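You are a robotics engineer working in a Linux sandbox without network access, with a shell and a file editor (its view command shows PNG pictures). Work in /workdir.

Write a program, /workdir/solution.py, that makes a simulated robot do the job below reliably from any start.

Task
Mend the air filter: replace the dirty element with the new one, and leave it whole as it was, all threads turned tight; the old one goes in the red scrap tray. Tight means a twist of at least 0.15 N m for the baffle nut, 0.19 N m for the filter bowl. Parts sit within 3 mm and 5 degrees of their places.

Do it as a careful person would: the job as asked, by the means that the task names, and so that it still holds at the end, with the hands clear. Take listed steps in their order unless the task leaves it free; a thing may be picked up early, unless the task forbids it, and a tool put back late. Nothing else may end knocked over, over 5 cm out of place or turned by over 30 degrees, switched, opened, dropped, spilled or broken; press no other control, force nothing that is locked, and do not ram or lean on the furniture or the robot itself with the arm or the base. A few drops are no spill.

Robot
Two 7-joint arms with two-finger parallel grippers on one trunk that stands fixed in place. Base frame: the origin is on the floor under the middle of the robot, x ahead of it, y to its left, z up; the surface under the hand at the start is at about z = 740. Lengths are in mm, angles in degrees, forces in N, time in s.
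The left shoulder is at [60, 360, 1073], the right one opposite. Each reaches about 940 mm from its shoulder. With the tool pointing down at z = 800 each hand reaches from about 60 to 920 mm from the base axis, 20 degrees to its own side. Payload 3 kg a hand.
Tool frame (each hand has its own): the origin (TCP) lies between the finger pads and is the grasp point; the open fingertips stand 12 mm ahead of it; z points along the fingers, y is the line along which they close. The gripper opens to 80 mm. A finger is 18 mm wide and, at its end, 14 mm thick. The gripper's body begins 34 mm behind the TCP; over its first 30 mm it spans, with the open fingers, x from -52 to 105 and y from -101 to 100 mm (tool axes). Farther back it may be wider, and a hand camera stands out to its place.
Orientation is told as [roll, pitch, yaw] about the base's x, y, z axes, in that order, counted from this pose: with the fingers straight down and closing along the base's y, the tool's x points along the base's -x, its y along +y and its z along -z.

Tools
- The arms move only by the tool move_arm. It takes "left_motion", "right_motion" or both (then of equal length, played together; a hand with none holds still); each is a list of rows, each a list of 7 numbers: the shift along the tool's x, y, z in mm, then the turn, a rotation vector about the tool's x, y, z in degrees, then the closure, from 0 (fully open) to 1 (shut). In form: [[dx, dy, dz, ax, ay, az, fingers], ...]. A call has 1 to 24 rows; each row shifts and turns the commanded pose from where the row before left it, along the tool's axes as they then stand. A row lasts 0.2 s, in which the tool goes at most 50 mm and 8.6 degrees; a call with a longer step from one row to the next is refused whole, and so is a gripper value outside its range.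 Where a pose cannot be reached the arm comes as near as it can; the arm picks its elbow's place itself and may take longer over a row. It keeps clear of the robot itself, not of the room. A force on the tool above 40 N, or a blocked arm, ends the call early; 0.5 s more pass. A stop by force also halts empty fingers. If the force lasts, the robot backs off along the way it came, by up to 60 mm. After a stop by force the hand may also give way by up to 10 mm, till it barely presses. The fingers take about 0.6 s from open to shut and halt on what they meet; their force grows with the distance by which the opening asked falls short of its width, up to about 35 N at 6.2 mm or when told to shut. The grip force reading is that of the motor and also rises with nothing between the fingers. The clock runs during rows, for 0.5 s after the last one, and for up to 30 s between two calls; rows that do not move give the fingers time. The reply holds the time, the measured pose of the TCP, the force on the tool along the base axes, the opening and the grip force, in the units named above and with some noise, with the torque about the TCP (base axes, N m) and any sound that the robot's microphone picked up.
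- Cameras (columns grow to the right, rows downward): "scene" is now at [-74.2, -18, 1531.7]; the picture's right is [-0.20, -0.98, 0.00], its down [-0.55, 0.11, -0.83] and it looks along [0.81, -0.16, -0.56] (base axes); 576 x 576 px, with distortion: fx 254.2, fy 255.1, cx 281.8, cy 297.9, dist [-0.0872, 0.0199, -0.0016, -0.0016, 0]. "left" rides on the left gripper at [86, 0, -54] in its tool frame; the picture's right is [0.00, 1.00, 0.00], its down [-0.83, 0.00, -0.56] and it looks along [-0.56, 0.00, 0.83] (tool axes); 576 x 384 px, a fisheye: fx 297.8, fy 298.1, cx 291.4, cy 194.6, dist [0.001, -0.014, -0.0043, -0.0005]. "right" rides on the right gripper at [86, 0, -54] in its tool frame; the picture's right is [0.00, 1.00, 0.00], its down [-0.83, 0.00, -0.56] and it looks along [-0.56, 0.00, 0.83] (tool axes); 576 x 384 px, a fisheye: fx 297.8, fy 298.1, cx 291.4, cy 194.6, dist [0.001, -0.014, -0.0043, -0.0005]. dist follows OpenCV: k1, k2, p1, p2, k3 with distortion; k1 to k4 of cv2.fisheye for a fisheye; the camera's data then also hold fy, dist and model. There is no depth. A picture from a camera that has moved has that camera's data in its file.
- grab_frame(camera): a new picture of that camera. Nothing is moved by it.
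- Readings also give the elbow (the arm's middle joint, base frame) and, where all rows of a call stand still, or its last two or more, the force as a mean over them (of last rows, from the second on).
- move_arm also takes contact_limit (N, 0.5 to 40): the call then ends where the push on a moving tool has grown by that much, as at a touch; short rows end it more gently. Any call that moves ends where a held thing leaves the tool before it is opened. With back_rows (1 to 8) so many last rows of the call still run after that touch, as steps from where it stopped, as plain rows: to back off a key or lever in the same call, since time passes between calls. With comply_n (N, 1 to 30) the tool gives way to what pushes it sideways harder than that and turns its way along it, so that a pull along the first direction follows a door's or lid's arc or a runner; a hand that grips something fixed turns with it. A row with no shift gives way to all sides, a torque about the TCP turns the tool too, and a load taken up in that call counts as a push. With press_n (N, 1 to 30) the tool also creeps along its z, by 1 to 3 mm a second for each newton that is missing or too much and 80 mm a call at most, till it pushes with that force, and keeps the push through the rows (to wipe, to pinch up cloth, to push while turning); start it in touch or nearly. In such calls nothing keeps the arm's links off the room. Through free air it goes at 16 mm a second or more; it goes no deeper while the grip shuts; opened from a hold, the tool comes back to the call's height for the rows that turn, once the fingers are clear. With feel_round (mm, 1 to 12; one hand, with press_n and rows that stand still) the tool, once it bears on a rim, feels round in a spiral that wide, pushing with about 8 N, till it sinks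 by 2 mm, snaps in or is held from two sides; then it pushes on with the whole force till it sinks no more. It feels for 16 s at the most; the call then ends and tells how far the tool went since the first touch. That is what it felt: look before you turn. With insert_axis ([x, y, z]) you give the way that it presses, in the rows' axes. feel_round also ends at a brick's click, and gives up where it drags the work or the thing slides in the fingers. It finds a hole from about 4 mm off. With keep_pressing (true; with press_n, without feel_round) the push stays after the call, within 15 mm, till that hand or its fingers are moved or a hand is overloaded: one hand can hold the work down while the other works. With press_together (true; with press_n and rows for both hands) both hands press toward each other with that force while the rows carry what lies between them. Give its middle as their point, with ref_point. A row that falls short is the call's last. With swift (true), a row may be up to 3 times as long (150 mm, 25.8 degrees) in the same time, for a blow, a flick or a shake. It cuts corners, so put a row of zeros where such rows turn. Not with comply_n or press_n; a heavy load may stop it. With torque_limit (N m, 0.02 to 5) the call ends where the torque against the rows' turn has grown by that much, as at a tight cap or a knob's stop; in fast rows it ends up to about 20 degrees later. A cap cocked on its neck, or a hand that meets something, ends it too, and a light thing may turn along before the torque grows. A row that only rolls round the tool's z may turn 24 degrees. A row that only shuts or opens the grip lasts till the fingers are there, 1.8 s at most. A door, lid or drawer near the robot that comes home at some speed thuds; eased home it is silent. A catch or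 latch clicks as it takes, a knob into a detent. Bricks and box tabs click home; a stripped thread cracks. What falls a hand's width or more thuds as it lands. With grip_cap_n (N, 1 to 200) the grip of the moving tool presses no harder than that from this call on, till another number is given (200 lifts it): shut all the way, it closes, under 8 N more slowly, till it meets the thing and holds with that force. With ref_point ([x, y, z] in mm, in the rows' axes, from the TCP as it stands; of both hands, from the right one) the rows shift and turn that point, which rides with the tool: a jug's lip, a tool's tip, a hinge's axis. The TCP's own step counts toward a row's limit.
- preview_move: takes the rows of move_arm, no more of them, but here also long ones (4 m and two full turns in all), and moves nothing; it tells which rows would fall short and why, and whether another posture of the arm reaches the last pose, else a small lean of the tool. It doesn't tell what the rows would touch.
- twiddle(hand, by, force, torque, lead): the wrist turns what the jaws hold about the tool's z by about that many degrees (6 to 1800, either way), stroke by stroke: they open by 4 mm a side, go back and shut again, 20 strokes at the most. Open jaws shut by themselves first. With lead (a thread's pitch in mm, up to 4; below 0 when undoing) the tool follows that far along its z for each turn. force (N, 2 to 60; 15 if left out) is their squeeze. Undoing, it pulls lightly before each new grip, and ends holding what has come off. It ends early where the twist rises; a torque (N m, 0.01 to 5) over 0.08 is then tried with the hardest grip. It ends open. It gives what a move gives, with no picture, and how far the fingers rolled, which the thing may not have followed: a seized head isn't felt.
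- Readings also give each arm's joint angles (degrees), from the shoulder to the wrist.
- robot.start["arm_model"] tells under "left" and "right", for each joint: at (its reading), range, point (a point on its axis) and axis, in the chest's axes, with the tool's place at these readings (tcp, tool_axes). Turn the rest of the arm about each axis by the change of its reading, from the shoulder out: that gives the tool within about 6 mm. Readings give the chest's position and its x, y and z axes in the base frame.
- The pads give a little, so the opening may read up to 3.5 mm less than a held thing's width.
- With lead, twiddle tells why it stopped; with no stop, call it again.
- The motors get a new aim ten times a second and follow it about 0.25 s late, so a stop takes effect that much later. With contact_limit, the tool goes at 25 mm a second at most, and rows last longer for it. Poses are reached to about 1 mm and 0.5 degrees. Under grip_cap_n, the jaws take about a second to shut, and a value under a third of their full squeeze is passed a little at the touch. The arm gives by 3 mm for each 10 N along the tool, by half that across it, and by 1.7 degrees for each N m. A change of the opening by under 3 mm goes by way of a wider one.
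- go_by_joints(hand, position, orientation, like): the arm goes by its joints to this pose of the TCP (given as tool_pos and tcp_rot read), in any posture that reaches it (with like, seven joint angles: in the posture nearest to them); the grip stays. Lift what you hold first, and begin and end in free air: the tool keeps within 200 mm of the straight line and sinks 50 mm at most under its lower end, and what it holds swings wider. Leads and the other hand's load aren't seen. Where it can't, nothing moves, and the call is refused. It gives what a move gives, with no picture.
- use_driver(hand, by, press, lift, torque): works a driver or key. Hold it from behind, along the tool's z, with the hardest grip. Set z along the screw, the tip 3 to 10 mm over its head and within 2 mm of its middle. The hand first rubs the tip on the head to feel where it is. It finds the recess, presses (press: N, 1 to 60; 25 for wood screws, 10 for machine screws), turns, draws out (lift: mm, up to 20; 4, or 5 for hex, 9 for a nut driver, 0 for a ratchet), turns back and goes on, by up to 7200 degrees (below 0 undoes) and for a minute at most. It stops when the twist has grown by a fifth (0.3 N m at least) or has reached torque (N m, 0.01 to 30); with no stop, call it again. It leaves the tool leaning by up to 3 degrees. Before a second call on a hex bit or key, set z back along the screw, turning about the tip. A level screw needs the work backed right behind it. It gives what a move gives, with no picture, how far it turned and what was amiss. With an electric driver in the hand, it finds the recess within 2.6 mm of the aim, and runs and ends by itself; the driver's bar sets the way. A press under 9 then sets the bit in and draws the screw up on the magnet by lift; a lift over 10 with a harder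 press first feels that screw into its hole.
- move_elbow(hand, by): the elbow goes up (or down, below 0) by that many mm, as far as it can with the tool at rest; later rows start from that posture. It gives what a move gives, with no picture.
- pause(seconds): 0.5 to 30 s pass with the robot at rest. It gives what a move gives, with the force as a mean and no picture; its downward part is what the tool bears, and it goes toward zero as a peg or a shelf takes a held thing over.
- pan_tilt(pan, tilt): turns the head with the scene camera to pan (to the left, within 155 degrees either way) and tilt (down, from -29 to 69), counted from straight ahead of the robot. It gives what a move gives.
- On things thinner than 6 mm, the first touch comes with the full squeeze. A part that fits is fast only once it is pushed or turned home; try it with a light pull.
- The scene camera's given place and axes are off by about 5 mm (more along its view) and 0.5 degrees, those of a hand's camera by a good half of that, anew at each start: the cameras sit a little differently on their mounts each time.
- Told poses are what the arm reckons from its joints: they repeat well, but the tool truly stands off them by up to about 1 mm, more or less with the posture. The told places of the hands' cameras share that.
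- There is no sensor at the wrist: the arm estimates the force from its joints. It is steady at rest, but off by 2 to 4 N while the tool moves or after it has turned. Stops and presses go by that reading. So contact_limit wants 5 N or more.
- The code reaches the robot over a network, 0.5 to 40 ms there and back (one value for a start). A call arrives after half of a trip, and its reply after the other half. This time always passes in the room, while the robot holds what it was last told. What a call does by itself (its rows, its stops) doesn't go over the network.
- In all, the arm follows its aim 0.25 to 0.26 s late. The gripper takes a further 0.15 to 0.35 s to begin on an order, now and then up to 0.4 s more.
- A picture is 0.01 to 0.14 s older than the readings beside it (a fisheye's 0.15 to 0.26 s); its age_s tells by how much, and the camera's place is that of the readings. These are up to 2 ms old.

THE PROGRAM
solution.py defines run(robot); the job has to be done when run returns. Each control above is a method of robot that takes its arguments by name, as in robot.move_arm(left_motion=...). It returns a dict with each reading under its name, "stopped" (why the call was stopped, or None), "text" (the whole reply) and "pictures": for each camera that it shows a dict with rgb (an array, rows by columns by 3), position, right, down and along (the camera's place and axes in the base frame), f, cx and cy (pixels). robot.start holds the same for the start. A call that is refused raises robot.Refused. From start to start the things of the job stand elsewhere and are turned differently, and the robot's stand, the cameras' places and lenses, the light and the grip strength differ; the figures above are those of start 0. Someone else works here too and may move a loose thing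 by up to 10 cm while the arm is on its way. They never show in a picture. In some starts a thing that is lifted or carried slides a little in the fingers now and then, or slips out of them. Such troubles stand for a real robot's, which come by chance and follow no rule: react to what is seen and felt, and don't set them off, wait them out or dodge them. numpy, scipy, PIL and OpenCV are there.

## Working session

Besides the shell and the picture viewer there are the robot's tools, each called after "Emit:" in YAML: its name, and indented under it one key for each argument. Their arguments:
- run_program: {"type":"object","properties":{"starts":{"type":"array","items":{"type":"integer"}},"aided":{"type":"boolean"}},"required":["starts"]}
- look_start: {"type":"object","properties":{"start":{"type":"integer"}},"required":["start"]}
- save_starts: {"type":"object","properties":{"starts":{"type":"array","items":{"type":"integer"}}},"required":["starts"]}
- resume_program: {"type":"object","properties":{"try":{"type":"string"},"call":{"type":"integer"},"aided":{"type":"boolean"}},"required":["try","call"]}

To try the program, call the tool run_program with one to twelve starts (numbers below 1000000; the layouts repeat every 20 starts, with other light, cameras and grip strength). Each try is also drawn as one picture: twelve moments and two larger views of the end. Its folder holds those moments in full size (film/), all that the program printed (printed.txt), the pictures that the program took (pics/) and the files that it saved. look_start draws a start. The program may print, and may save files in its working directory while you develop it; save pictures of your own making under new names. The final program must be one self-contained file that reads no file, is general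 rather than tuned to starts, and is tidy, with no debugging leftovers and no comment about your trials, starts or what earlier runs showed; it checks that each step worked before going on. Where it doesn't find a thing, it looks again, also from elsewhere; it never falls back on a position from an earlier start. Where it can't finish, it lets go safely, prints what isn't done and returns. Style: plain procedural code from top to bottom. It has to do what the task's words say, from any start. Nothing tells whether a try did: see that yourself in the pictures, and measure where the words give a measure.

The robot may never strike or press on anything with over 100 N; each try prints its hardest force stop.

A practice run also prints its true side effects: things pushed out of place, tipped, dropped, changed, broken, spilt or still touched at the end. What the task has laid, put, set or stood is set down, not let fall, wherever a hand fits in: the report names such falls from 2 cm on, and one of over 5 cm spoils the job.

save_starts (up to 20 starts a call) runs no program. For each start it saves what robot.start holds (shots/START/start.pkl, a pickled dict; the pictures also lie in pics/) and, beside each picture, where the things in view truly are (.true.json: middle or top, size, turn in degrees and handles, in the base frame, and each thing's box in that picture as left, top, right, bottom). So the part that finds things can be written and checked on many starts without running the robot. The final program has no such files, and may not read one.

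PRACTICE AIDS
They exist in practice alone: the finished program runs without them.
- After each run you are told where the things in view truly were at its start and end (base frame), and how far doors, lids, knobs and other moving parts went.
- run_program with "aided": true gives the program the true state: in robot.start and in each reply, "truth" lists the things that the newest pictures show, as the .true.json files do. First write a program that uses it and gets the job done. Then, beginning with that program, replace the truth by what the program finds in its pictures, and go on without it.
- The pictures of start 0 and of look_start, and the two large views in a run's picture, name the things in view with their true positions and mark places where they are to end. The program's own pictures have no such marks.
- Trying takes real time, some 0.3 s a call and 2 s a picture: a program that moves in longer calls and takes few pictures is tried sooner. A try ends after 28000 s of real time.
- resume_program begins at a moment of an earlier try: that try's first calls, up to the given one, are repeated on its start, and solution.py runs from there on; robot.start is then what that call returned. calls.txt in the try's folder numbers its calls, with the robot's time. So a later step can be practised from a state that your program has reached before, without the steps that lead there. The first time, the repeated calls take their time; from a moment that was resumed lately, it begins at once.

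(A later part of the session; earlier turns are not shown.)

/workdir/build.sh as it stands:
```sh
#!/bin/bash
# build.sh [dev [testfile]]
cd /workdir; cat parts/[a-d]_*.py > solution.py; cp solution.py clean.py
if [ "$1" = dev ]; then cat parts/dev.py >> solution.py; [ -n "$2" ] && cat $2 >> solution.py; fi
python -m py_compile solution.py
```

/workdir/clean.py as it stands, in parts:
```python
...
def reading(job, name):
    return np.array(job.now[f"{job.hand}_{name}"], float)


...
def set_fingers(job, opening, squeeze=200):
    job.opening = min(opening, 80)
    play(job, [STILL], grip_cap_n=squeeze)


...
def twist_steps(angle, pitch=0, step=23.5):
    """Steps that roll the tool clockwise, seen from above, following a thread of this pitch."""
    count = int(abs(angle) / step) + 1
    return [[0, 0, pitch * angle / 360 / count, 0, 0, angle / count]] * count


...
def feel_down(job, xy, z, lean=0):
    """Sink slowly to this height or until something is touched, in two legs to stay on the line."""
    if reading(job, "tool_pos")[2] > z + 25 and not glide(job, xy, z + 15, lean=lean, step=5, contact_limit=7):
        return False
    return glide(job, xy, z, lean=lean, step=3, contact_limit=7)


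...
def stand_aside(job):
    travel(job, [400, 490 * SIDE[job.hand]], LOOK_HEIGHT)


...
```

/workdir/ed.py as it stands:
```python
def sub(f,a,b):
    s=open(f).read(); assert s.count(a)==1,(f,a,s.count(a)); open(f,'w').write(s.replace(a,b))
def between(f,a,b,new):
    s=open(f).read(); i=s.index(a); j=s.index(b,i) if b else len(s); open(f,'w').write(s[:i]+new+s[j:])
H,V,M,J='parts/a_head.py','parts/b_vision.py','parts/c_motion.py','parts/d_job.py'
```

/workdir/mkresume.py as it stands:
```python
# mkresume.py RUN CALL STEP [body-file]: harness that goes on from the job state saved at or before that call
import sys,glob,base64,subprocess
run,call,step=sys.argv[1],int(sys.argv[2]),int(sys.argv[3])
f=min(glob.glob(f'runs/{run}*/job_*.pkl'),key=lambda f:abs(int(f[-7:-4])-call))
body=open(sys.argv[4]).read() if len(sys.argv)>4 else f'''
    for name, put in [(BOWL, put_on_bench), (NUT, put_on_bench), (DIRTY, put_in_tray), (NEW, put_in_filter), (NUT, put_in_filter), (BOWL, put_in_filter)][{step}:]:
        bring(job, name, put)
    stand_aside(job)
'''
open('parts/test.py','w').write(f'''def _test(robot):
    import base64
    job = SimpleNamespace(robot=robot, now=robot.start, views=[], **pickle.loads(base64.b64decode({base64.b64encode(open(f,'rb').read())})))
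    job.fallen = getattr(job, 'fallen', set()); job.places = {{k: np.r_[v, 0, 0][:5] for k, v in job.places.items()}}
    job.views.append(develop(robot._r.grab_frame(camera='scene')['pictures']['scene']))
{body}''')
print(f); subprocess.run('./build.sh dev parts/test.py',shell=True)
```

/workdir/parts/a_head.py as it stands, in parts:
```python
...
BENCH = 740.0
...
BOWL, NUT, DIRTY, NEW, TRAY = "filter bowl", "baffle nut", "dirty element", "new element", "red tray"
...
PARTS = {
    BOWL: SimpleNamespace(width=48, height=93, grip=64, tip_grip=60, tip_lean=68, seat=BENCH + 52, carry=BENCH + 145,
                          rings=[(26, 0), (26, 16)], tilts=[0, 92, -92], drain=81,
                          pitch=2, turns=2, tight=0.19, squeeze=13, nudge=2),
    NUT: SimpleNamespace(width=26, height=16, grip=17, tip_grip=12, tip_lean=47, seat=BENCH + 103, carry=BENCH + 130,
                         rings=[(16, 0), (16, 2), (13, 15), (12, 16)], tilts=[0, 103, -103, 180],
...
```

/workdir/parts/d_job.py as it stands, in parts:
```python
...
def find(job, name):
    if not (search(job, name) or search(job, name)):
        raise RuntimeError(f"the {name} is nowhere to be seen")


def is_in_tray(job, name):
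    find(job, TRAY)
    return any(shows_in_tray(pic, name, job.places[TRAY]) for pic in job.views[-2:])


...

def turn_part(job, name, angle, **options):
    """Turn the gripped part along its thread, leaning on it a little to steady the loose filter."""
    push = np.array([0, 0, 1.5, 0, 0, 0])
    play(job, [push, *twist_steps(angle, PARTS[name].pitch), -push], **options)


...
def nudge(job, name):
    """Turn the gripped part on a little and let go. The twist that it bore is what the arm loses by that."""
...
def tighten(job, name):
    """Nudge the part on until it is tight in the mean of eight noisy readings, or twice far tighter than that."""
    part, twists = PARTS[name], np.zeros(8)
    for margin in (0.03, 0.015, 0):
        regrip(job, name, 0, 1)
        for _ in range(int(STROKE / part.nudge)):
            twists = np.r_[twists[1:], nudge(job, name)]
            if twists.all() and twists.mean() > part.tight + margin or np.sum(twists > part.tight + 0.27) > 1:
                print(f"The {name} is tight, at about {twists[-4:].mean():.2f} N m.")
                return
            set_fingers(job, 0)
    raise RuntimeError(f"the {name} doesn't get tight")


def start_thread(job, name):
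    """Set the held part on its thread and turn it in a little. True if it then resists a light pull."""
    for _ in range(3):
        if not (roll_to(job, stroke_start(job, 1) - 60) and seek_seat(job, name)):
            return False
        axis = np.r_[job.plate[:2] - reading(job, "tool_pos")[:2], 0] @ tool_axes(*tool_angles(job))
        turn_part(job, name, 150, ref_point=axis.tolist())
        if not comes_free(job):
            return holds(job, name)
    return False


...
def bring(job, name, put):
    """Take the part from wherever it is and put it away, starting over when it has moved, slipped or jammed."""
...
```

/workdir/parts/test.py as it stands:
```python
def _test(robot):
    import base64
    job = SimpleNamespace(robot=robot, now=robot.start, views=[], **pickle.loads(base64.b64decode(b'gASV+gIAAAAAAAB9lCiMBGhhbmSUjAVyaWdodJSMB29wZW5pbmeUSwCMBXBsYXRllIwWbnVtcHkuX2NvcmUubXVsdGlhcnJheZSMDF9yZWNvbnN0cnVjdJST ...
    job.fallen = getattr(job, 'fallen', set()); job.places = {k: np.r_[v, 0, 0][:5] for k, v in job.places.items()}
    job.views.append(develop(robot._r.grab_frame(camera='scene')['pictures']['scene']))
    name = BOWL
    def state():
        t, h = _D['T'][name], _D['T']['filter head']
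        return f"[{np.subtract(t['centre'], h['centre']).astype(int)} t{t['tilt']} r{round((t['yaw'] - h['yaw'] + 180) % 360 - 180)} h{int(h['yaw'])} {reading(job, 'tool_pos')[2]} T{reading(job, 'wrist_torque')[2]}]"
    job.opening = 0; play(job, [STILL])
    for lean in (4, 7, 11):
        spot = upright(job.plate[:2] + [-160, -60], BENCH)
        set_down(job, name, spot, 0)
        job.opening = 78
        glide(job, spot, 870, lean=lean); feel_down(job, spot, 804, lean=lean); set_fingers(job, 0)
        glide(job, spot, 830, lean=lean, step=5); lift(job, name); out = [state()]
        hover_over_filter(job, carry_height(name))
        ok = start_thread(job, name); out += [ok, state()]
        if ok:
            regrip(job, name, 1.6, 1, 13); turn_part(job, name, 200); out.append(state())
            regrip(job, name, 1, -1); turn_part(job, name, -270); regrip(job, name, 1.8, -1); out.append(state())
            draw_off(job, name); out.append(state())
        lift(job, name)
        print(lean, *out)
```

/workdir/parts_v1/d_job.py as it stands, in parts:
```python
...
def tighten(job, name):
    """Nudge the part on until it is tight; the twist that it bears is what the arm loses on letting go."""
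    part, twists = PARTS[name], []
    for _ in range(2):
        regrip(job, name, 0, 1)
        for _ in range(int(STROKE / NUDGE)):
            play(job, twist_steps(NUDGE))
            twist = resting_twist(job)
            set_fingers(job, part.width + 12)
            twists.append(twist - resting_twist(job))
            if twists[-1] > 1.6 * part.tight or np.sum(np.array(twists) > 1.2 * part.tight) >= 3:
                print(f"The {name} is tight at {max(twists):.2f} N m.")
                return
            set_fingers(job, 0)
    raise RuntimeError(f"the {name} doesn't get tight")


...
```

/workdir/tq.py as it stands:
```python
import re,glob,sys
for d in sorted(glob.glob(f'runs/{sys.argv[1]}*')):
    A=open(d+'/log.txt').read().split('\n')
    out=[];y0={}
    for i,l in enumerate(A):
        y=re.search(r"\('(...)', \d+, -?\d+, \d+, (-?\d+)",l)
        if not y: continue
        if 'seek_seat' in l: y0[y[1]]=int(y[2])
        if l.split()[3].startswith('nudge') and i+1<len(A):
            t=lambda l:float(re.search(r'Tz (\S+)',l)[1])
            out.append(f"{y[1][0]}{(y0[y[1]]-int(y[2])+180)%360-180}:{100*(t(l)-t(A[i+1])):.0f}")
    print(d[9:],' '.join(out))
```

```bash
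cd /workdir && cp -r parts parts_v3 && cat > /tmp/e.py <<'EOF'
from ed import *
sub(J,'''def turn_part(job, name, angle, **options):''','''def turn_part(job, name, angle, step=23.5, **options):''')
sub(J,'''*twist_steps(angle, PARTS[name].pitch), -push], **options)''','''*twist_steps(angle, PARTS[name].pitch, step), -push], **options)''')
sub(J,'''turn_part(job, name, 150, ref_point=axis.tolist())''','''turn_part(job, name, 150, step=8, ref_point=axis.tolist())''')
sub(J,'''PARTS[name], np.zeros(8)''','''PARTS[name], []''')
sub(J,'''            twists = np.r_[twists[1:], nudge(job, name)]
            if twists.all() and twists.mean() > part.tight + margin or np.sum(twists > part.tight + 0.27) > 1:
''','''            twists = np.r_[twists[-7:], nudge(job, name)]
            if len(twists) == 8 and twists.mean() > part.tight + margin or np.sum(twists > part.tight + 0.27) > 1:
''')
EOF
PYTHONPATH=. python /tmp/e.py && sed -i 's/for lean in (4, 7, 11)/for lean in (11, 14)/' body.txt && python mkresume.py 032_start20 232 5 body.txt; ls runs | tail -5
```

```text
runs/032_start20/job_233.pkl
033_start39
034_start39
035_start39
036_start39
037_start20
```

Emit:
resume_program:
  try: "032_start20"
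  call: 232
  aided: true

```text
start 20: the program ran to its end; ended at 596 s after 110 calls; force stops 0; side effects: af bowl is still touched; picture: runs/038_start20/film.png
truly, at the start (base frame, mm): new element middle [623.0, 138.0, 758.0], turned -90.0 degrees; baffle nut middle [653.0, -40.0, 851.0], turned -90.0 degrees; filter bowl middle [653.0, -40.0, 839.0], turned -90.0 degrees; dirty element middle [653.0, -40.0, 825.0], turned -90.0 degrees; red scrap tray top [626.0, -281.0, 745.0], turned -70.0 degrees; red scrap tray middle [626.0, -281.0, 752.0], turned -70.0 degrees; filter head middle [653.0, -40.0, 795.0], turned -90.0 degrees; white spares tray middle [632.0, 248.0, 747.0], turned -87.0 degrees; orange t-shirt middle [652.0, 491.0, 780.0], its own corners (two of the hem, then the upper outer ends) [[696.0, 432.0, 745.0], [648.0, 468.0, 745.0], [659.0, 590.0, 745.0], [735.0, 452.0, 745.0]], the middle of its top edge [645.0, 516.0, 801.0], 17% lying open; blue t-shirt middle [652.0, -569.0, 780.0], its own corners (two of the hem, then the upper outer ends) [[696.0, -628.0, 745.0], [648.0, -592.0, 745.0], [659.0, -470.0, 745.0], [735.0, -608.0, 745.0]], the middle of its top edge [645.0, -544.0, 801.0], 17% lying open
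truly, at the end (base frame, mm): new element middle [649.0, -41.0, 825.0], turned -70.0 degrees; baffle nut middle [650.0, -41.0, 851.0], turned -29.0 degrees; filter bowl middle [650.0, -41.0, 932.0], turned 20.0 degrees; dirty element middle [624.0, -281.0, 763.0], turned -89.0 degrees; red scrap tray top [626.0, -281.0, 745.0], turned -70.0 degrees; filter head middle [650.0, -41.0, 795.0], turned -89.0 degrees; leaflet middle [888.0, 11.0, 873.0], turned -89.0 degrees; red scrap tray middle [626.0, -281.0, 752.0], turned -70.0 degrees; orange t-shirt middle [652.0, 491.0, 780.0], its own corners (two of the hem, then the upper outer ends) [[696.0, 432.0, 745.0], [648.0, 468.0, 745.0], [659.0, 590.0, 745.0], [735.0, 452.0, 745.0]], the middle of its top edge [645.0, 516.0, 801.0], 17% lying open; white spares tray middle [632.0, 248.0, 747.0], turned -87.0 degrees; shirt basket middle [650.0, 495.0, 765.0], turned -90.0 degrees
11 [[-155  -61  138] t11 r-176 h-89 949.6 T-0.03] True [[ 0  0 47] t0 r-171 h-89 858.6 T-0.02] [[ 0  0 46] t0 r-11 h-89 857.1 T-0.18] [[ 0  0 47] t0 r-101 h-89 858.9 T-0.16] [[ 0  1 59] t0 r-11 h-89 870.4 T-0.01]
14 [[-155  -59  138] t14 r-55 h-89 949.5 T0.0] True [[ 0  0 47] t0 r-51 h-89 858.8 T-0.08] [[ 0  0 46] t0 r109 h-89 857.6 T-0.2] [[ 0  0 47] t0 r19 h-89 859.6 T-0.29] [[ 0  0 59] t0 r109 h-89 871.3 T-0.09]
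```

```bash
cd /workdir && cat > /tmp/e.py <<'EOF'
from ed import *
between(J,'def give_up(job):',None,'''def check_tray(job):
    """Fetch the dirty element back if it is no longer in the red tray."""
    if not is_in_tray(job, DIRTY):
        job.fallen.add(DIRTY)
        find(job, DIRTY)
        bring(job, DIRTY, put_in_tray)


def give_up(job):
    """Lower whatever is held onto what is under it, and let go."""
    here = reading(job, "tool_pos")
    if job.opening == 0 and reading(job, "grip_width") > 3:
        feel_down(job, here, BENCH + 14)
    set_fingers(job, reading(job, "grip_width") + 26)


def run(robot):
    job = SimpleNamespace(robot=robot, now=robot.start, hand="right", opening=80, plate=None,
                          places={}, screwed={BOWL, NUT}, fallen=set(), mounts={}, views=[], blocked=[])
    steps = [("find the things", survey),
             ("take off the filter bowl", bring, BOWL, put_on_bench),
             ("take off the baffle nut", bring, NUT, put_on_bench),
             ("put the dirty element in the red tray", bring, DIRTY, put_in_tray),
             ("fit the new element", bring, NEW, put_in_filter),
             ("screw the baffle nut tight", bring, NUT, put_in_filter),
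             ("screw the filter bowl tight", bring, BOWL, put_in_filter),
             ("see that the dirty element is still in the red tray", check_tray)]
    try:
        while steps:
            _, action, *arguments = steps[0]
            action(job, *arguments)
            steps.pop(0)
        print("The air filter is mended.")
    except (RuntimeError, robot.Refused) as reason:
        print(f"Stopped: {reason}. Not done: {'; '.join(step[0] for step in steps)}.")
        give_up(job)
    stand_aside(job)
''')
EOF
PYTHONPATH=. python /tmp/e.py && ./build.sh dev
```

```text
(no output)
```

Emit:
run_program:
  starts: [20,39,56,49,66,68,70,73,74,75,78,77]
  aided: true

```text
start 20: the program ran to its end; ended at 493 s after 335 calls; force stops 0; side effects: none; picture: runs/039_start20/film.png
truly, at the start (base frame, mm): new element middle [623.0, 138.0, 758.0], turned -90.0 degrees; baffle nut middle [653.0, -40.0, 851.0], turned -90.0 degrees; filter bowl middle [653.0, -40.0, 839.0], turned -90.0 degrees; dirty element middle [653.0, -40.0, 825.0], turned -90.0 degrees; red scrap tray top [626.0, -281.0, 745.0], turned -70.0 degrees; red scrap tray middle [626.0, -281.0, 752.0], turned -70.0 degrees; filter head middle [653.0, -40.0, 795.0], turned -90.0 degrees; white spares tray middle [632.0, 248.0, 747.0], turned -87.0 degrees; orange t-shirt middle [652.0, 491.0, 780.0], its own corners (two of the hem, then the upper outer ends) [[696.0, 432.0, 745.0], [648.0, 468.0, 745.0], [659.0, 590.0, 745.0], [735.0, 452.0, 745.0]], the middle of its top edge [645.0, 516.0, 801.0], 17% lying open; blue t-shirt middle [652.0, -569.0, 780.0], its own corners (two of the hem, then the upper outer ends) [[696.0, -628.0, 745.0], [648.0, -592.0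, 745.0], [659.0, -470.0, 745.0], [735.0, -608.0, 745.0]], the middle of its top edge [645.0, -544.0, 801.0], 17% lying open
truly, at the end (base frame, mm): new element middle [649.0, -40.0, 825.0], turned -90.0 degrees; baffle nut middle [649.0, -41.0, 851.0], turned 63.0 degrees; filter bowl middle [649.0, -41.0, 839.0], turned 92.0 degrees; dirty element middle [625.0, -281.0, 763.0], turned -86.0 degrees; red scrap tray top [626.0, -281.0, 745.0], turned -70.0 degrees; orange t-shirt middle [652.0, 491.0, 780.0], its own corners (two of the hem, then the upper outer ends) [[696.0, 432.0, 745.0], [648.0, 468.0, 745.0], [659.0, 590.0, 745.0], [735.0, 452.0, 745.0]], the middle of its top edge [645.0, 516.0, 801.0], 17% lying open; blue t-shirt middle [652.0, -569.0, 780.0], its own corners (two of the hem, then the upper outer ends) [[696.0, -628.0, 745.0], [648.0, -592.0, 745.0], [659.0, -470.0, 745.0], [735.0, -608.0, 745.0]], the middle of its top edge [645.0, -544.0, 801.0], 17% lying open; shirt basket middle [650.0, 495.0, 765.0], turned -90.0 degrees; shirt basket middle [650.0, -565.0, 765.0], turned -90.0 degrees; red scrap tray middle [626.0, -281.0, 752.0], turned -70.0 degrees; white spares tray middle [632.0, 248.0, 747.0], turned -87.0 degrees
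The baffle nut is tight, at about 0.36 N m.
The filter bowl is tight, at about 0.22 N m.
The air filter is mended.

start 39: the program ran to its end; ended at 492 s after 326 calls; force stops 0; side effects: none; picture: runs/039_start39/film.png
truly, at the start (base frame, mm): new element middle [587.0, 154.0, 758.0], turned 152.0 degrees; baffle nut middle [703.0, -90.0, 851.0], turned -90.0 degrees; filter bowl middle [703.0, -90.0, 839.0], turned -90.0 degrees; dirty element middle [703.0, -90.0, 825.0], turned -90.0 degrees; red scrap tray top [672.0, -368.0, 745.0], turned -79.0 degrees; white spares tray middle [707.0, 182.0, 747.0], turned -93.0 degrees; red scrap tray middle [672.0, -368.0, 752.0], turned -79.0 degrees; orange t-shirt middle [702.0, 441.0, 780.0], its own corners (two of the hem, then the upper outer ends) [[746.0, 382.0, 745.0], [698.0, 418.0, 745.0], [709.0, 540.0, 745.0], [785.0, 402.0, 745.0]], the middle of its top edge [695.0, 466.0, 801.0], 17% lying open; shirt basket middle [700.0, 445.0, 765.0], turned -90.0 degrees; filter head middle [703.0, -90.0, 795.0], turned -90.0 degrees; blue t-shirt middle [702.0, -619.0, 780.0], its own corners (two of the hem, then the upper outer ends) [[746.0, -678.0, 745.0], [698.0, -642.0, 745.0], [709.0, -520.0, 745.0], [785.0, -658.0, 745.0]], the middle of its top edge [695.0, -594.0, 801.0], 17% lying open; shirt basket middle [700.0, -615.0, 765.0], turned -90.0 degrees; leaflet middle [922.0, -39.0, 873.0], turned -101.0 degrees
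truly, at the end (base frame, mm): new element middle [702.0, -90.0, 825.0], turned 153.0 degrees; baffle nut middle [703.0, -90.0, 851.0], turned 65.0 degrees; filter bowl middle [703.0, -90.0, 839.0], turned 91.0 degrees; dirty element middle [671.0, -368.0, 763.0], turned -90.0 degrees; red scrap tray top [672.0, -368.0, 745.0], turned -79.0 degrees; orange t-shirt middle [702.0, 441.0, 780.0], its own corners (two of the hem, then the upper outer ends) [[746.0, 382.0, 745.0], [698.0, 418.0, 745.0], [709.0, 540.0, 745.0], [785.0, 402.0, 745.0]], the middle of its top edge [695.0, 466.0, 801.0], 17% lying open; shirt basket middle [700.0, 445.0, 765.0], turned -90.0 degrees; red scrap tray middle [672.0, -368.0, 752.0], turned -79.0 degrees; blue t-shirt middle [702.0, -619.0, 780.0], its own corners (two of the hem, then the upper outer ends) [[746.0, -678.0, 745.0], [698.0, -642.0, 745.0], [709.0, -520.0, 745.0], [785.0, -658.0, 745.0]], the middle of its top edge [695.0, -594.0, 801.0], 17% lying open; shirt basket middle [700.0, -615.0, 765.0], turned -90.0 degrees
The baffle nut is tight, at about 0.30 N m.
The filter bowl is tight, at about 0.28 N m.
The air filter is mended.

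start 56: the program ran to its end; ended at 501 s after 341 calls; force stops 0; side effects: none; picture: runs/039_start56/film.png
truly, at the start (base frame, mm): new element middle [658.0, 46.0, 758.0], turned 167.0 degrees; baffle nut middle [753.0, -90.0, 851.0], turned -90.0 degrees; filter bowl middle [753.0, -90.0, 839.0], turned -90.0 degrees; dirty element middle [753.0, -90.0, 825.0], turned -90.0 degrees; red scrap tray top [719.0, -335.0, 745.0], turned -112.0 degrees; red scrap tray middle [719.0, -335.0, 752.0], turned -112.0 degrees; filter head middle [753.0, -90.0, 795.0], turned -90.0 degrees; white spares tray middle [753.0, 181.0, 747.0], turned -87.0 degrees
truly, at the end (base frame, mm): new element middle [754.0, -89.0, 825.0], turned 176.0 degrees; baffle nut middle [753.0, -89.0, 851.0], turned 77.0 degrees; filter bowl middle [753.0, -89.0, 839.0], turned 96.0 degrees; dirty element middle [718.0, -336.0, 763.0], turned -91.0 degrees; red scrap tray top [719.0, -335.0, 745.0], turned -112.0 degrees; orange t-shirt middle [752.0, 442.0, 780.0], its own corners (two of the hem, then the upper outer ends) [[796.0, 382.0, 745.0], [748.0, 418.0, 745.0], [758.0, 540.0, 745.0], [835.0, 403.0, 745.0]], the middle of its top edge [745.0, 466.0, 801.0], 17% lying open; shirt basket middle [750.0, 445.0, 765.0], turned -90.0 degrees
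The baffle nut is tight, at about 0.24 N m.
The filter bowl is tight, at about 0.33 N m.
The air filter is mended.

start 49: the program ran to its end; ended at 534 s after 368 calls; force stops 0; side effects: none; picture: runs/039_start49/film.png
truly, at the start (base frame, mm): new element middle [726.0, 193.0, 758.0], turned 107.0 degrees; baffle nut middle [603.0, -90.0, 851.0], turned -90.0 degrees; filter bowl middle [603.0, -90.0, 839.0], turned -90.0 degrees; dirty element middle [603.0, -90.0, 825.0], turned -90.0 degrees; red scrap tray top [599.0, -332.0, 745.0], turned -76.0 degrees; white spares tray middle [593.0, 169.0, 747.0], turned -96.0 degrees; filter head middle [603.0, -90.0, 795.0], turned -90.0 degrees; red scrap tray middle [599.0, -332.0, 752.0], turned -76.0 degrees; orange t-shirt middle [602.0, 441.0, 780.0], its own corners (two of the hem, then the upper outer ends) [[646.0, 382.0, 745.0], [598.0, 418.0, 745.0], [608.0, 540.0, 745.0], [685.0, 403.0, 745.0]], the middle of its top edge [595.0, 466.0, 801.0], 17% lying open; leaflet middle [807.0, -60.0, 873.0], turned -94.0 degrees; shirt basket middle [600.0, 445.0, 765.0], turned -90.0 degrees; blue t-shirt middle [602.0, -619.0, 780.0], its own corners (two of the hem, then the upper outer ends) [[647.0, -678.0, 745.0], [599.0, -642.0, 745.0], [609.0, -520.0, 745.0], [685.0, -657.0, 745.0]], the middle of its top edge [595.0, -594.0, 801.0], 17% lying open
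truly, at the end (base frame, mm): new element middle [603.0, -90.0, 825.0], turned 157.0 degrees; baffle nut middle [603.0, -90.0, 851.0], turned -108.0 degrees; filter bowl middle [603.0, -90.0, 839.0], turned -75.0 degrees; dirty element middle [597.0, -332.0, 763.0], turned -89.0 degrees; red scrap tray top [599.0, -332.0, 745.0], turned -76.0 degrees; orange t-shirt middle [602.0, 441.0, 780.0], its own corners (two of the hem, then the upper outer ends) [[646.0, 382.0, 745.0], [598.0, 418.0, 745.0], [608.0, 540.0, 745.0], [685.0, 403.0, 745.0]], the middle of its top edge [595.0, 466.0, 801.0], 17% lying open; shirt basket middle [600.0, 445.0, 765.0], turned -90.0 degrees; blue t-shirt middle [602.0, -619.0, 780.0], its own corners (two of the hem, then the upper outer ends) [[647.0, -678.0, 745.0], [599.0, -642.0, 745.0], [609.0, -520.0, 745.0], [685.0, -657.0, 745.0]], the middle of its top edge [595.0, -594.0, 801.0], 17% lying open; shirt basket middle [600.0, -615.0, 765.0], turned -90.0 degrees; red scrap tray middle [599.0, -332.0, 752.0], turned -76.0 degrees
The baffle nut is tight, at about 0.25 N m.
The filter bowl is tight, at about 0.27 N m.
The air filter is mended.

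start 66: the program ran to its end; ended at 503 s after 338 calls; force stops 0; side effects: none; picture: runs/039_start66/film.png
truly, at the start (base frame, mm): new element middle [517.0, 157.0, 758.0], turned 9.0 degrees; baffle nut middle [603.0, 60.0, 851.0], turned -90.0 degrees; filter bowl middle [603.0, 60.0, 839.0], turned -90.0 degrees; dirty element middle [603.0, 60.0, 825.0], turned -90.0 degrees; red scrap tray top [570.0, -192.0, 745.0], turned -89.0 degrees; red scrap tray middle [570.0, -192.0, 752.0], turned -89.0 degrees; white spares tray middle [622.0, 321.0, 747.0], turned -90.0 degrees; leaflet middle [818.0, 118.0, 873.0], turned -93.0 degrees; filter head middle [603.0, 60.0, 795.0], turned -90.0 degrees; blue t-shirt middle [602.0, -469.0, 780.0], its own corners (two of the hem, then the upper outer ends) [[647.0, -528.0, 745.0], [598.0, -492.0, 745.0], [609.0, -370.0, 745.0], [685.0, -507.0, 745.0]], the middle of its top edge [595.0, -444.0, 801.0], 17% lying open; shirt basket middle [600.0, -465.0, 765.0], turned -90.0 degrees; orange t-shirt middle [601.0, 591.0, 780.0], its own corners (two of the hem, then the upper outer ends) [[646.0, 532.0, 745.0], [598.0, 568.0, 745.0], [608.0, 690.0, 745.0], [685.0, 553.0, 745.0]], the middle of its top edge [595.0, 616.0, 801.0], 17% lying open
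truly, at the end (base frame, mm): new element middle [604.0, 61.0, 825.0], turned 29.0 degrees; baffle nut middle [603.0, 61.0, 851.0], turned 82.0 degrees; filter bowl middle [603.0, 61.0, 839.0], turned 106.0 degrees; dirty element middle [569.0, -193.0, 763.0], turned -89.0 degrees; red scrap tray top [570.0, -192.0, 745.0], turned -89.0 degrees; blue t-shirt middle [602.0, -469.0, 780.0], its own corners (two of the hem, then the upper outer ends) [[647.0, -528.0, 745.0], [598.0, -492.0, 745.0], [609.0, -370.0, 745.0], [685.0, -507.0, 745.0]], the middle of its top edge [595.0, -444.0, 801.0], 17% lying open; orange t-shirt middle [601.0, 591.0, 780.0], its own corners (two of the hem, then the upper outer ends) [[646.0, 532.0, 745.0], [598.0, 568.0, 745.0], [608.0, 690.0, 745.0], [685.0, 553.0, 745.0]], the middle of its top edge [595.0, 616.0, 801.0], 17% lying open; shirt basket middle [600.0, -465.0, 765.0], turned -90.0 degrees; shirt basket middle [600.0, 595.0, 765.0], turned -90.0 degrees; white spares tray middle [622.0, 321.0, 747.0], turned -90.0 degrees; red scrap tray middle [570.0, -192.0, 752.0], turned -89.0 degrees
The baffle nut is tight, at about 0.24 N m.
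The filter bowl is tight, at about 0.28 N m.
The air filter is mended.

start 68: the program ran to its end; ended at 525 s after 367 calls; force stops 0; side effects: none; picture: runs/039_start68/film.png
truly, at the start (base frame, mm): new element middle [699.0, 128.0, 758.0], turned 136.0 degrees; baffle nut middle [703.0, 10.0, 851.0], turned -90.0 degrees; filter bowl middle [703.0, 10.0, 839.0], turned -90.0 degrees; dirty element middle [703.0, 10.0, 825.0], turned -90.0 degrees; red scrap tray top [722.0, -262.0, 745.0], turned -72.0 degrees; white spares tray middle [678.0, 273.0, 747.0], turned -79.0 degrees; filter head middle [703.0, 10.0, 795.0], turned -90.0 degrees; red scrap tray middle [722.0, -262.0, 752.0], turned -72.0 degrees; orange t-shirt middle [701.0, 542.0, 780.0], its own corners (two of the hem, then the upper outer ends) [[746.0, 482.0, 745.0], [698.0, 518.0, 745.0], [708.0, 640.0, 745.0], [785.0, 503.0, 745.0]], the middle of its top edge [695.0, 566.0, 801.0], 17% lying open; leaflet middle [933.0, 70.0, 873.0], turned -82.0 degrees; shirt basket middle [700.0, 545.0, 765.0], turned -90.0 degrees; blue t-shirt middle [702.0, -518.0, 780.0], its own corners (two of the hem, then the upper outer ends) [[747.0, -578.0, 745.0], [698.0, -542.0, 745.0], [709.0, -420.0, 745.0], [785.0, -557.0, 745.0]], the middle of its top edge [695.0, -494.0, 801.0], 17% lying open
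truly, at the end (base frame, mm): new element middle [702.0, 10.0, 825.0], turned -145.0 degrees; baffle nut middle [703.0, 11.0, 851.0], turned -79.0 degrees; filter bowl middle [703.0, 11.0, 839.0], turned -60.0 degrees; dirty element middle [722.0, -262.0, 763.0], turned -90.0 degrees; red scrap tray top [722.0, -262.0, 745.0], turned -72.0 degrees; orange t-shirt middle [701.0, 542.0, 780.0], its own corners (two of the hem, then the upper outer ends) [[746.0, 482.0, 745.0], [698.0, 518.0, 745.0], [708.0, 640.0, 745.0], [785.0, 503.0, 745.0]], the middle of its top edge [695.0, 566.0, 801.0], 17% lying open; blue t-shirt middle [702.0, -518.0, 780.0], its own corners (two of the hem, then the upper outer ends) [[747.0, -578.0, 745.0], [698.0, -542.0, 745.0], [709.0, -420.0, 745.0], [785.0, -557.0, 745.0]], the middle of its top edge [695.0, -494.0, 801.0], 17% lying open; shirt basket middle [700.0, -515.0, 765.0], turned -90.0 degrees; shirt basket middle [700.0, 545.0, 765.0], turned -90.0 degrees
The baffle nut is tight, at about 0.23 N m.
The filter bowl is tight, at about 0.37 N m.
The air filter is mended.

start 70: the program ran to its end; ended at 592 s after 409 calls; force stops 0; side effects: none; picture: runs/039_start70/film.png
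truly, at the start (base frame, mm): new element middle [448.0, 116.0, 758.0], turned -115.0 degrees; baffle nut middle [603.0, -40.0, 851.0], turned -90.0 degrees; filter bowl middle [603.0, -40.0, 839.0], turned -90.0 degrees; dirty element middle [603.0, -40.0, 825.0], turned -90.0 degrees; red scrap tray top [579.0, -244.0, 745.0], turned -81.0 degrees; red scrap tray middle [579.0, -244.0, 752.0], turned -81.0 degrees; white spares tray middle [631.0, 219.0, 747.0], turned -86.0 degrees; blue t-shirt middle [602.0, -569.0, 780.0], its own corners (two of the hem, then the upper outer ends) [[646.0, -628.0, 745.0], [598.0, -592.0, 745.0], [609.0, -470.0, 745.0], [685.0, -608.0, 745.0]], the middle of its top edge [595.0, -544.0, 801.0], 17% lying open; filter head middle [603.0, -40.0, 795.0], turned -90.0 degrees; orange t-shirt middle [602.0, 491.0, 780.0], its own corners (two of the hem, then the upper outer ends) [[646.0, 432.0, 745.0], [598.0, 468.0, 745.0], [609.0, 590.0, 745.0], [685.0, 452.0, 745.0]], the middle of its top edge [595.0, 516.0, 801.0], 17% lying open; shirt basket middle [600.0, -565.0, 765.0], turned -90.0 degrees
truly, at the end (base frame, mm): new element middle [604.0, -40.0, 825.0], turned 133.0 degrees; baffle nut middle [603.0, -40.0, 851.0], turned 59.0 degrees; filter bowl middle [603.0, -40.0, 839.0], turned 85.0 degrees; dirty element middle [579.0, -245.0, 763.0], turned -90.0 degrees; red scrap tray top [579.0, -244.0, 745.0], turned -81.0 degrees; orange t-shirt middle [602.0, 491.0, 780.0], its own corners (two of the hem, then the upper outer ends) [[646.0, 432.0, 745.0], [598.0, 468.0, 745.0], [609.0, 590.0, 745.0], [685.0, 452.0, 745.0]], the middle of its top edge [595.0, 516.0, 801.0], 17% lying open; blue t-shirt middle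 [602.0, -569.0, 780.0], its own corners (two of the hem, then the upper outer ends) [[646.0, -628.0, 745.0], [598.0, -592.0, 745.0], [609.0, -470.0, 745.0], [685.0, -608.0, 745.0]], the middle of its top edge [595.0, -544.0, 801.0], 17% lying open; shirt basket middle [600.0, 495.0, 765.0], turned -90.0 degrees; shirt basket middle [600.0, -565.0, 765.0], turned -90.0 degrees; red scrap tray middle [579.0, -244.0, 752.0], turned -81.0 degrees
Looking where the new element has got to.
Looking where the new element has got to.
Looking where the new element has got to.
The baffle nut is tight, at about 0.29 N m.
The filter bowl is tight, at about 0.32 N m.
The air filter is mended.

start 73: the program ran to its end; ended at 517 s after 357 calls; force stops 0; side effects: none; picture: runs/039_start73/film.png
truly, at the start (base frame, mm): new element middle [490.0, 168.0, 758.0], turned -96.0 degrees; baffle nut middle [703.0, 10.0, 851.0], turned -90.0 degrees; filter bowl middle [703.0, 10.0, 839.0], turned -90.0 degrees; dirty element middle [703.0, 10.0, 825.0], turned -90.0 degrees; red scrap tray top [683.0, -213.0, 745.0], turned -64.0 degrees; white spares tray middle [752.0, 270.0, 747.0], turned -107.0 degrees; filter head middle [703.0, 10.0, 795.0], turned -90.0 degrees; red scrap tray middle [683.0, -213.0, 752.0], turned -64.0 degrees; orange t-shirt middle [701.0, 542.0, 780.0], its own corners (two of the hem, then the upper outer ends) [[746.0, 482.0, 745.0], [698.0, 518.0, 745.0], [708.0, 640.0, 745.0], [785.0, 503.0, 745.0]], the middle of its top edge [695.0, 566.0, 801.0], 17% lying open; shirt basket middle [700.0, 545.0, 765.0], turned -90.0 degrees; leaflet middle [912.0, -37.0, 873.0], turned -93.0 degrees
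truly, at the end (base frame, mm): new element middle [701.0, 9.0, 825.0], turned -99.0 degrees; baffle nut middle [701.0, 10.0, 851.0], turned 72.0 degrees; filter bowl middle [701.0, 10.0, 839.0], turned 95.0 degrees; dirty element middle [682.0, -213.0, 763.0], turned -90.0 degrees; red scrap tray top [683.0, -213.0, 745.0], turned -64.0 degrees; blue t-shirt middle [702.0, -518.0, 780.0], its own corners (two of the hem, then the upper outer ends) [[747.0, -578.0, 745.0], [698.0, -542.0, 745.0], [709.0, -420.0, 745.0], [785.0, -557.0, 745.0]], the middle of its top edge [695.0, -494.0, 801.0], 17% lying open; orange t-shirt middle [701.0, 542.0, 780.0], its own corners (two of the hem, then the upper outer ends) [[746.0, 482.0, 745.0], [698.0, 518.0, 745.0], [708.0, 640.0, 745.0], [785.0, 503.0, 745.0]], the middle of its top edge [695.0, 566.0, 801.0], 17% lying open; shirt basket middle [700.0, -515.0, 765.0], turned -90.0 degrees; shirt basket middle [700.0, 545.0, 765.0], turned -90.0 degrees
The baffle nut is tight, at about 0.20 N m.
The filter bowl is tight, at about 0.33 N m.
The air filter is mended.

start 74: the program ran to its end; ended at 608 s after 431 calls; force stops 0; side effects: none; picture: runs/039_start74/film.png
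truly, at the start (base frame, mm): new element middle [650.0, 49.0, 758.0], turned 118.0 degrees; baffle nut middle [653.0, -90.0, 851.0], turned -90.0 degrees; filter bowl middle [653.0, -90.0, 839.0], turned -90.0 degrees; dirty element middle [653.0, -90.0, 825.0], turned -90.0 degrees; red scrap tray top [605.0, -314.0, 745.0], turned -105.0 degrees; white spares tray middle [634.0, 183.0, 747.0], turned -81.0 degrees; red scrap tray middle [605.0, -314.0, 752.0], turned -105.0 degrees; orange t-shirt middle [652.0, 441.0, 780.0], its own corners (two of the hem, then the upper outer ends) [[696.0, 382.0, 745.0], [648.0, 418.0, 745.0], [659.0, 540.0, 745.0], [735.0, 402.0, 745.0]], the middle of its top edge [645.0, 466.0, 801.0], 17% lying open; filter head middle [653.0, -90.0, 795.0], turned -90.0 degrees; shirt basket middle [650.0, 445.0, 765.0], turned -90.0 degrees
truly, at the end (base frame, mm): new element middle [654.0, -90.0, 825.0], turned 169.0 degrees; baffle nut middle [653.0, -90.0, 851.0], turned 68.0 degrees; filter bowl middle [653.0, -90.0, 839.0], turned 97.0 degrees; dirty element middle [604.0, -315.0, 763.0], turned 18.0 degrees; red scrap tray top [605.0, -314.0, 745.0], turned -105.0 degrees; orange t-shirt middle [652.0, 441.0, 780.0], its own corners (two of the hem, then the upper outer ends) [[696.0, 382.0, 745.0], [648.0, 418.0, 745.0], [659.0, 540.0, 745.0], [735.0, 402.0, 745.0]], the middle of its top edge [645.0, 466.0, 801.0], 17% lying open; blue t-shirt middle [652.0, -619.0, 780.0], its own corners (two of the hem, then the upper outer ends) [[696.0, -678.0, 745.0], [648.0, -642.0, 745.0], [659.0, -520.0, 745.0], [735.0, -658.0, 745.0]], the middle of its top edge [645.0, -594.0, 801.0], 17% lying open; shirt basket middle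 [650.0, 445.0, 765.0], turned -90.0 degrees; red scrap tray middle [605.0, -314.0, 752.0], turned -105.0 degrees; shirt basket middle [650.0, -615.0, 765.0], turned -90.0 degrees
Looking where the dirty element has got to.
Looking where the dirty element has got to.
The baffle nut is tight, at about 0.23 N m.
The filter bowl is tight, at about 0.31 N m.
The air filter is mended.

start 75: the program ran to its end; ended at 504 s after 350 calls; force stops 0; side effects: none; picture: runs/039_start75/film.png
truly, at the start (base frame, mm): new element middle [523.0, 26.0, 758.0], turned 82.0 degrees; baffle nut middle [603.0, -90.0, 851.0], turned -90.0 degrees; filter bowl middle [603.0, -90.0, 839.0], turned -90.0 degrees; dirty element middle [603.0, -90.0, 825.0], turned -90.0 degrees; red scrap tray top [583.0, -372.0, 745.0], turned -78.0 degrees; white spares tray middle [580.0, 192.0, 747.0], turned -77.0 degrees; filter head middle [603.0, -90.0, 795.0], turned -90.0 degrees; red scrap tray middle [583.0, -372.0, 752.0], turned -78.0 degrees; orange t-shirt middle [602.0, 441.0, 780.0], its own corners (two of the hem, then the upper outer ends) [[646.0, 382.0, 745.0], [598.0, 418.0, 745.0], [608.0, 540.0, 745.0], [685.0, 403.0, 745.0]], the middle of its top edge [595.0, 466.0, 801.0], 17% lying open; leaflet middle [844.0, -109.0, 873.0], turned -89.0 degrees; shirt basket middle [600.0, 445.0, 765.0], turned -90.0 degrees
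truly, at the end (base frame, mm): new element middle [602.0, -89.0, 825.0], turned 101.0 degrees; baffle nut middle [602.0, -90.0, 851.0], turned 65.0 degrees; filter bowl middle [602.0, -90.0, 839.0], turned 93.0 degrees; dirty element middle [582.0, -371.0, 763.0], turned -89.0 degrees; red scrap tray top [583.0, -372.0, 745.0], turned -78.0 degrees; orange t-shirt middle [602.0, 441.0, 780.0], its own corners (two of the hem, then the upper outer ends) [[646.0, 382.0, 745.0], [598.0, 418.0, 745.0], [608.0, 540.0, 745.0], [685.0, 403.0, 745.0]], the middle of its top edge [595.0, 466.0, 801.0], 17% lying open; shirt basket middle [600.0, 445.0, 765.0], turned -90.0 degrees; blue t-shirt middle [602.0, -619.0, 780.0], its own corners (two of the hem, then the upper outer ends) [[647.0, -678.0, 745.0], [599.0, -642.0, 745.0], [609.0, -520.0, 745.0], [685.0, -657.0, 745.0]], the middle of its top edge [595.0, -594.0, 801.0], 17% lying open; red scrap tray middle [583.0, -372.0, 752.0], turned -78.0 degrees; shirt basket middle [600.0, -615.0, 765.0], turned -90.0 degrees
The baffle nut is tight, at about 0.29 N m.
The filter bowl is tight, at about 0.30 N m.
The air filter is mended.

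start 78: the program ran to its end; ended at 512 s after 353 calls; force stops 0; side effects: none; picture: runs/039_start78/film.png
truly, at the start (base frame, mm): new element middle [634.0, 190.0, 763.0], turned -112.0 degrees; baffle nut middle [653.0, -90.0, 851.0], turned -90.0 degrees; filter bowl middle [653.0, -90.0, 839.0], turned -90.0 degrees; dirty element middle [653.0, -90.0, 825.0], turned -90.0 degrees; red scrap tray top [618.0, -371.0, 745.0], turned -64.0 degrees; red scrap tray middle [618.0, -371.0, 752.0], turned -64.0 degrees; white spares tray middle [654.0, 167.0, 747.0], turned -93.0 degrees; filter head middle [653.0, -90.0, 795.0], turned -90.0 degrees; blue t-shirt middle [652.0, -619.0, 780.0], its own corners (two of the hem, then the upper outer ends) [[697.0, -678.0, 745.0], [649.0, -642.0, 745.0], [659.0, -520.0, 745.0], [735.0, -657.0, 745.0]], the middle of its top edge [645.0, -594.0, 801.0], 17% lying open; orange t-shirt middle [652.0, 441.0, 780.0], its own corners (two of the hem, then the upper outer ends) [[696.0, 382.0, 745.0], [648.0, 418.0, 745.0], [658.0, 540.0, 745.0], [735.0, 403.0, 745.0]], the middle of its top edge [645.0, 466.0, 801.0], 17% lying open; leaflet middle [867.0, -67.0, 873.0], turned -81.0 degrees; shirt basket middle [650.0, -615.0, 765.0], turned -90.0 degrees
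truly, at the end (base frame, mm): new element middle [653.0, -90.0, 825.0], turned -113.0 degrees; baffle nut middle [653.0, -90.0, 851.0], turned -91.0 degrees; filter bowl middle [653.0, -90.0, 839.0], turned -68.0 degrees; dirty element middle [616.0, -371.0, 763.0], turned -90.0 degrees; red scrap tray top [618.0, -371.0, 745.0], turned -64.0 degrees; orange t-shirt middle [652.0, 441.0, 780.0], its own corners (two of the hem, then the upper outer ends) [[696.0, 382.0, 745.0], [648.0, 418.0, 745.0], [658.0, 540.0, 745.0], [735.0, 403.0, 745.0]], the middle of its top edge [645.0, 466.0, 801.0], 17% lying open; shirt basket middle [650.0, 445.0, 765.0], turned -90.0 degrees; red scrap tray middle [618.0, -371.0, 752.0], turned -64.0 degrees; blue t-shirt middle [652.0, -619.0, 780.0], its own corners (two of the hem, then the upper outer ends) [[697.0, -678.0, 745.0], [649.0, -642.0, 745.0], [659.0, -520.0, 745.0], [735.0, -657.0, 745.0]], the middle of its top edge [645.0, -594.0, 801.0], 17% lying open; shirt basket middle [650.0, -615.0, 765.0], turned -90.0 degrees
The baffle nut is tight, at about 0.22 N m.
The filter bowl is tight, at about 0.23 N m.
The air filter is mended.

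start 77: the program ran to its end; ended at 508 s after 350 calls; force stops 0; side effects: none; picture: runs/039_start77/film.png
truly, at the start (base frame, mm): new element middle [666.0, 257.0, 763.0], turned -89.0 degrees; baffle nut middle [653.0, 10.0, 851.0], turned -90.0 degrees; filter bowl middle [653.0, 10.0, 839.0], turned -90.0 degrees; dirty element middle [653.0, 10.0, 825.0], turned -90.0 degrees; red scrap tray top [655.0, -206.0, 745.0], turned -83.0 degrees; red scrap tray middle [655.0, -206.0, 752.0], turned -83.0 degrees; white spares tray middle [650.0, 222.0, 747.0], turned -76.0 degrees; blue t-shirt middle [652.0, -519.0, 780.0], its own corners (two of the hem, then the upper outer ends) [[697.0, -578.0, 745.0], [648.0, -542.0, 745.0], [659.0, -420.0, 745.0], [735.0, -557.0, 745.0]], the middle of its top edge [645.0, -494.0, 801.0], 17% lying open; filter head middle [653.0, 10.0, 795.0], turned -90.0 degrees; shirt basket middle [650.0, -515.0, 765.0], turned -90.0 degrees; orange t-shirt middle [651.0, 541.0, 780.0], its own corners (two of the hem, then the upper outer ends) [[696.0, 482.0, 745.0], [648.0, 518.0, 745.0], [658.0, 640.0, 745.0], [735.0, 503.0, 745.0]], the middle of its top edge [645.0, 566.0, 801.0], 17% lying open; folded blue t-shirt middle [903.0, -482.0, 771.0], turned -89.0 degrees; shirt basket middle [650.0, 545.0, 765.0], turned -90.0 degrees; leaflet middle [867.0, 67.0, 873.0], turned -88.0 degrees
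truly, at the end (base frame, mm): new element middle [653.0, 11.0, 825.0], turned -90.0 degrees; baffle nut middle [652.0, 11.0, 851.0], turned -103.0 degrees; filter bowl middle [652.0, 11.0, 839.0], turned -73.0 degrees; dirty element middle [653.0, -206.0, 763.0], turned -90.0 degrees; red scrap tray top [655.0, -206.0, 745.0], turned -83.0 degrees; blue t-shirt middle [652.0, -519.0, 780.0], its own corners (two of the hem, then the upper outer ends) [[697.0, -578.0, 745.0], [648.0, -542.0, 745.0], [659.0, -420.0, 745.0], [735.0, -557.0, 745.0]], the middle of its top edge [645.0, -494.0, 801.0], 17% lying open; orange t-shirt middle [651.0, 541.0, 780.0], its own corners (two of the hem, then the upper outer ends) [[696.0, 482.0, 745.0], [648.0, 518.0, 745.0], [658.0, 640.0, 745.0], [735.0, 503.0, 745.0]], the middle of its top edge [645.0, 566.0, 801.0], 17% lying open; shirt basket middle [650.0, -515.0, 765.0], turned -90.0 degrees; shirt basket middle [650.0, 545.0, 765.0], turned -90.0 degrees
The baffle nut is tight, at about 0.32 N m.
The filter bowl is tight, at about 0.34 N m.
The air filter is mended.
```

```bash
cd /workdir; python ev.py 039 | cut -c1-900; python tq.py 039 | cut -c1-330
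```

```text
== runs/039_start20
1:head [653, -40, -90] glide<travel<stand | 4:+++search | 37:HAND r | 142:+search | 161:feel new [-1.6, 0.2, -31.9] | 280:head [649, -41, -89] comes_free<start_t | 331:+search
== runs/039_start39
1:head [703, -90, -90] glide<travel<stand | 4:+++search | 37:HAND r | 141:+search | 160:feel new [-2.5, 0.0, -31.9] | 322:+search
== runs/039_start49
1:head [603, -90, -90] glide<travel<stand | 4:+++search | 37:HAND r | 142:+search | 171:HAND l | 177:feel new [-0.4, -0.2, -11.3] | 179:feel new [-1.5, 0.7, -31.9] | 200:feel baf [-0.1, 0.0, -0.2] | 283:MOVED filbo [464,-29,786][495,-76,786] | 284:MOVED filbo [495,-76,786][510,-98,786] | 291:+++search
== runs/039_start56
1:head [753, -90, -90] glide<travel<stand | 4:+++search | 37:HAND r | 141:+++search
== runs/039_start66
1:head [603, 60, -90] glide<travel<stand | 4:+++search | 36:HAND l | 143:+search | 162:feel new [-1.8, 0.2, -32.0] | 334:+search
== runs/039_start68
1:head [703, 10, -90] glide<travel<stand | 4:+++search | 37:HAND r | 142:+search | 171:HAND l | 178:feel new [-0.9, -0.7, -31.9] | 363:+search
== runs/039_start70
1:head [603, -40, -90] glide<travel<stand | 4:+++search | 37:HAND r | 142:+search | 156:heard: thud glide<lift new 441,133,769,-129,53 | 161:+search | 173:heard: thud roll_to<travel<set_dow new 427,147,802,-95,90 | 174:SLIP travel<set_down new 426,145,753,-94,90 | 180:+search | 201:STOP glide<feel_down<stand_up new 465,84,753,-89,90 | 206:STOP glide<feel_down<stand_up new 449,80,761,131,166 | 216:+search | 235:feel new [-1.1, 0.8, -32.0] | 405:+search
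== runs/039_start73
1:head [703, 10, -90] glide<travel<stand | 4:+++search | 37:HAND r | 142:+search | 161:feel new [-1.4, 0.0, -32.0] | 182:feel baf [0.4, -1.1, -2.1] | 353:+search
== runs/039_start74
1:head [653, -90, -90] glide<travel<stand | 4:+++search | 37:HAND r | 131:SLIP travel<put_in_tr dir 619,-210,753,-39,90 | 136:+++search | 153:STOP glide<feel_down<grip_on_bench dir 619,-210,753,-39,90 | 158:+search | 170:MOVED filbo [512,-149,786][509,-148,786] | 189:STOP glide<feel_down<stand_up dir 379,-92,761,19,15 | 199:+++++++search
== runs/039_start75
1:head [603, -90, -90] glide<travel<stand | 4:+++search | 37:HAND r | 142:+search | 166:MOVED bafnu [363,30,748][366,44,748] | 167:MOVED bafnu [366,44,748][380,109,748] | 174:+search | 195:feel baf [0.4, -0.9, -2.2] | 346:+search
== runs/039_start77
1:head [653, 10, -90] glide<travel<stand | 4:+++search | 37:HAND r | 142:+search | 171:HAND l | 177:feel new [-1.9, 0.5, -32.0] | 346:+search
== runs/039_start78
1:head [653, -90, -90] glide<travel<stand | 4:+++search | 37:HAND r | 142:+search | 171:HAND l | 349:+search
start20 b-8:-16 b-1:5 b6:0 b12:44 b14:38 b16:13 b20:53 b22:36 f-16:24 f-14:13 f-13:42 f-11:34 f-10:7 f-8:21 f-7:25 f-6:22
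start39 b-5:2 b2:35 b9:25 b15:33 b19:14 b23:49 f-13:24 f-12:33 f-10:37 f-9:16 f-7:17 f-6:22 f-5:27 f-3:44
start49 b-6:4 b1:22 b8:20 b12:5 b15:28 b19:25 b21:41 b21:4 f-15:13 f-13:12 f-11:30 f-10:28 f-8:18 f-7:32 f-6:45 f-4:30
start56 b-8:-3 b-1:2 b6:-3 b12:15 b12:30 b12:18 b16:14 b17:17 b17:21 b17:34 f-15:31 f-13:28 f-11:28 f-10:20 f-8:26 f-7:30 f-5:36 f-4:34
start66 b-8:-13 b-1:2 b6:24 b9:19 b13:32 b17:25 b19:32 b19:21 b19:21 f-13:23 f-12:25 f-10:36 f-9:22 f-7:24 f-6:34 f-5:30 f-3:25
start68 b-10:3 b-3:8 b4:6 b10:27 b11:12 b11:-5 b14:23 b16:34 b16:17 b16:30 b16:16 b16:29 f-14:23 f-12:33 f-11:20 f-9:41 f-8:28 f-6:37 f-5:49 f-4:39
start70 b-6:-4 b1:11 b8:26 b14:26 b17:25 b18:31 b19:28 b20:22 f-14:17 f-12:21 f-11:34 f-9:28 f-8:20 f-6:29 f-5:36 f-3:42
start73 b-6:-6 b1:13 b8:16 b9:-1 b12:18 b16:15 b16:21 b16:10 b16:19 b17:25 b18:18 b18:19 b18:23 f-13:15 f-12:21 f-10:19 f-9:26 f-7:33 f-6:33 f-4:30 f-3:35
start74 b-9:0 b-2:5 b5:12 b11:23 b12:9 b15:22 b19:31 b20:21 b20:14 b20:27 f-13:19 f-12:20 f-10:24 f-9:27 f-7:29 f-6:30 f-4:34 f-3:35
start75 b-4:1 b3:7 b10:20 b16:24 b20:26 b20:31 b20:18 b22:40 f-14:23 f-13:21 f-11:22 f-10:23 f-8:34 f-7:27 f-6:28 f-4:36
start77 b-7:1 b-1:6 b6:7 b13:30 b17:40 b21:40 b23:27 b23:26 f-13:8 f-12:24 f-10:22 f-8:16 f-7:33 f-6:34 f-4:30 f-3:39
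start78 b-9:-14 b-2:-8 b5:24 b11:26 b16:22 b16:22 b16:16 b17:22 b17:20 f-14:30 f-13:23 f-11:24 f-10:27 f-8:16 f-7:33 f-5:26 f-4:13
```

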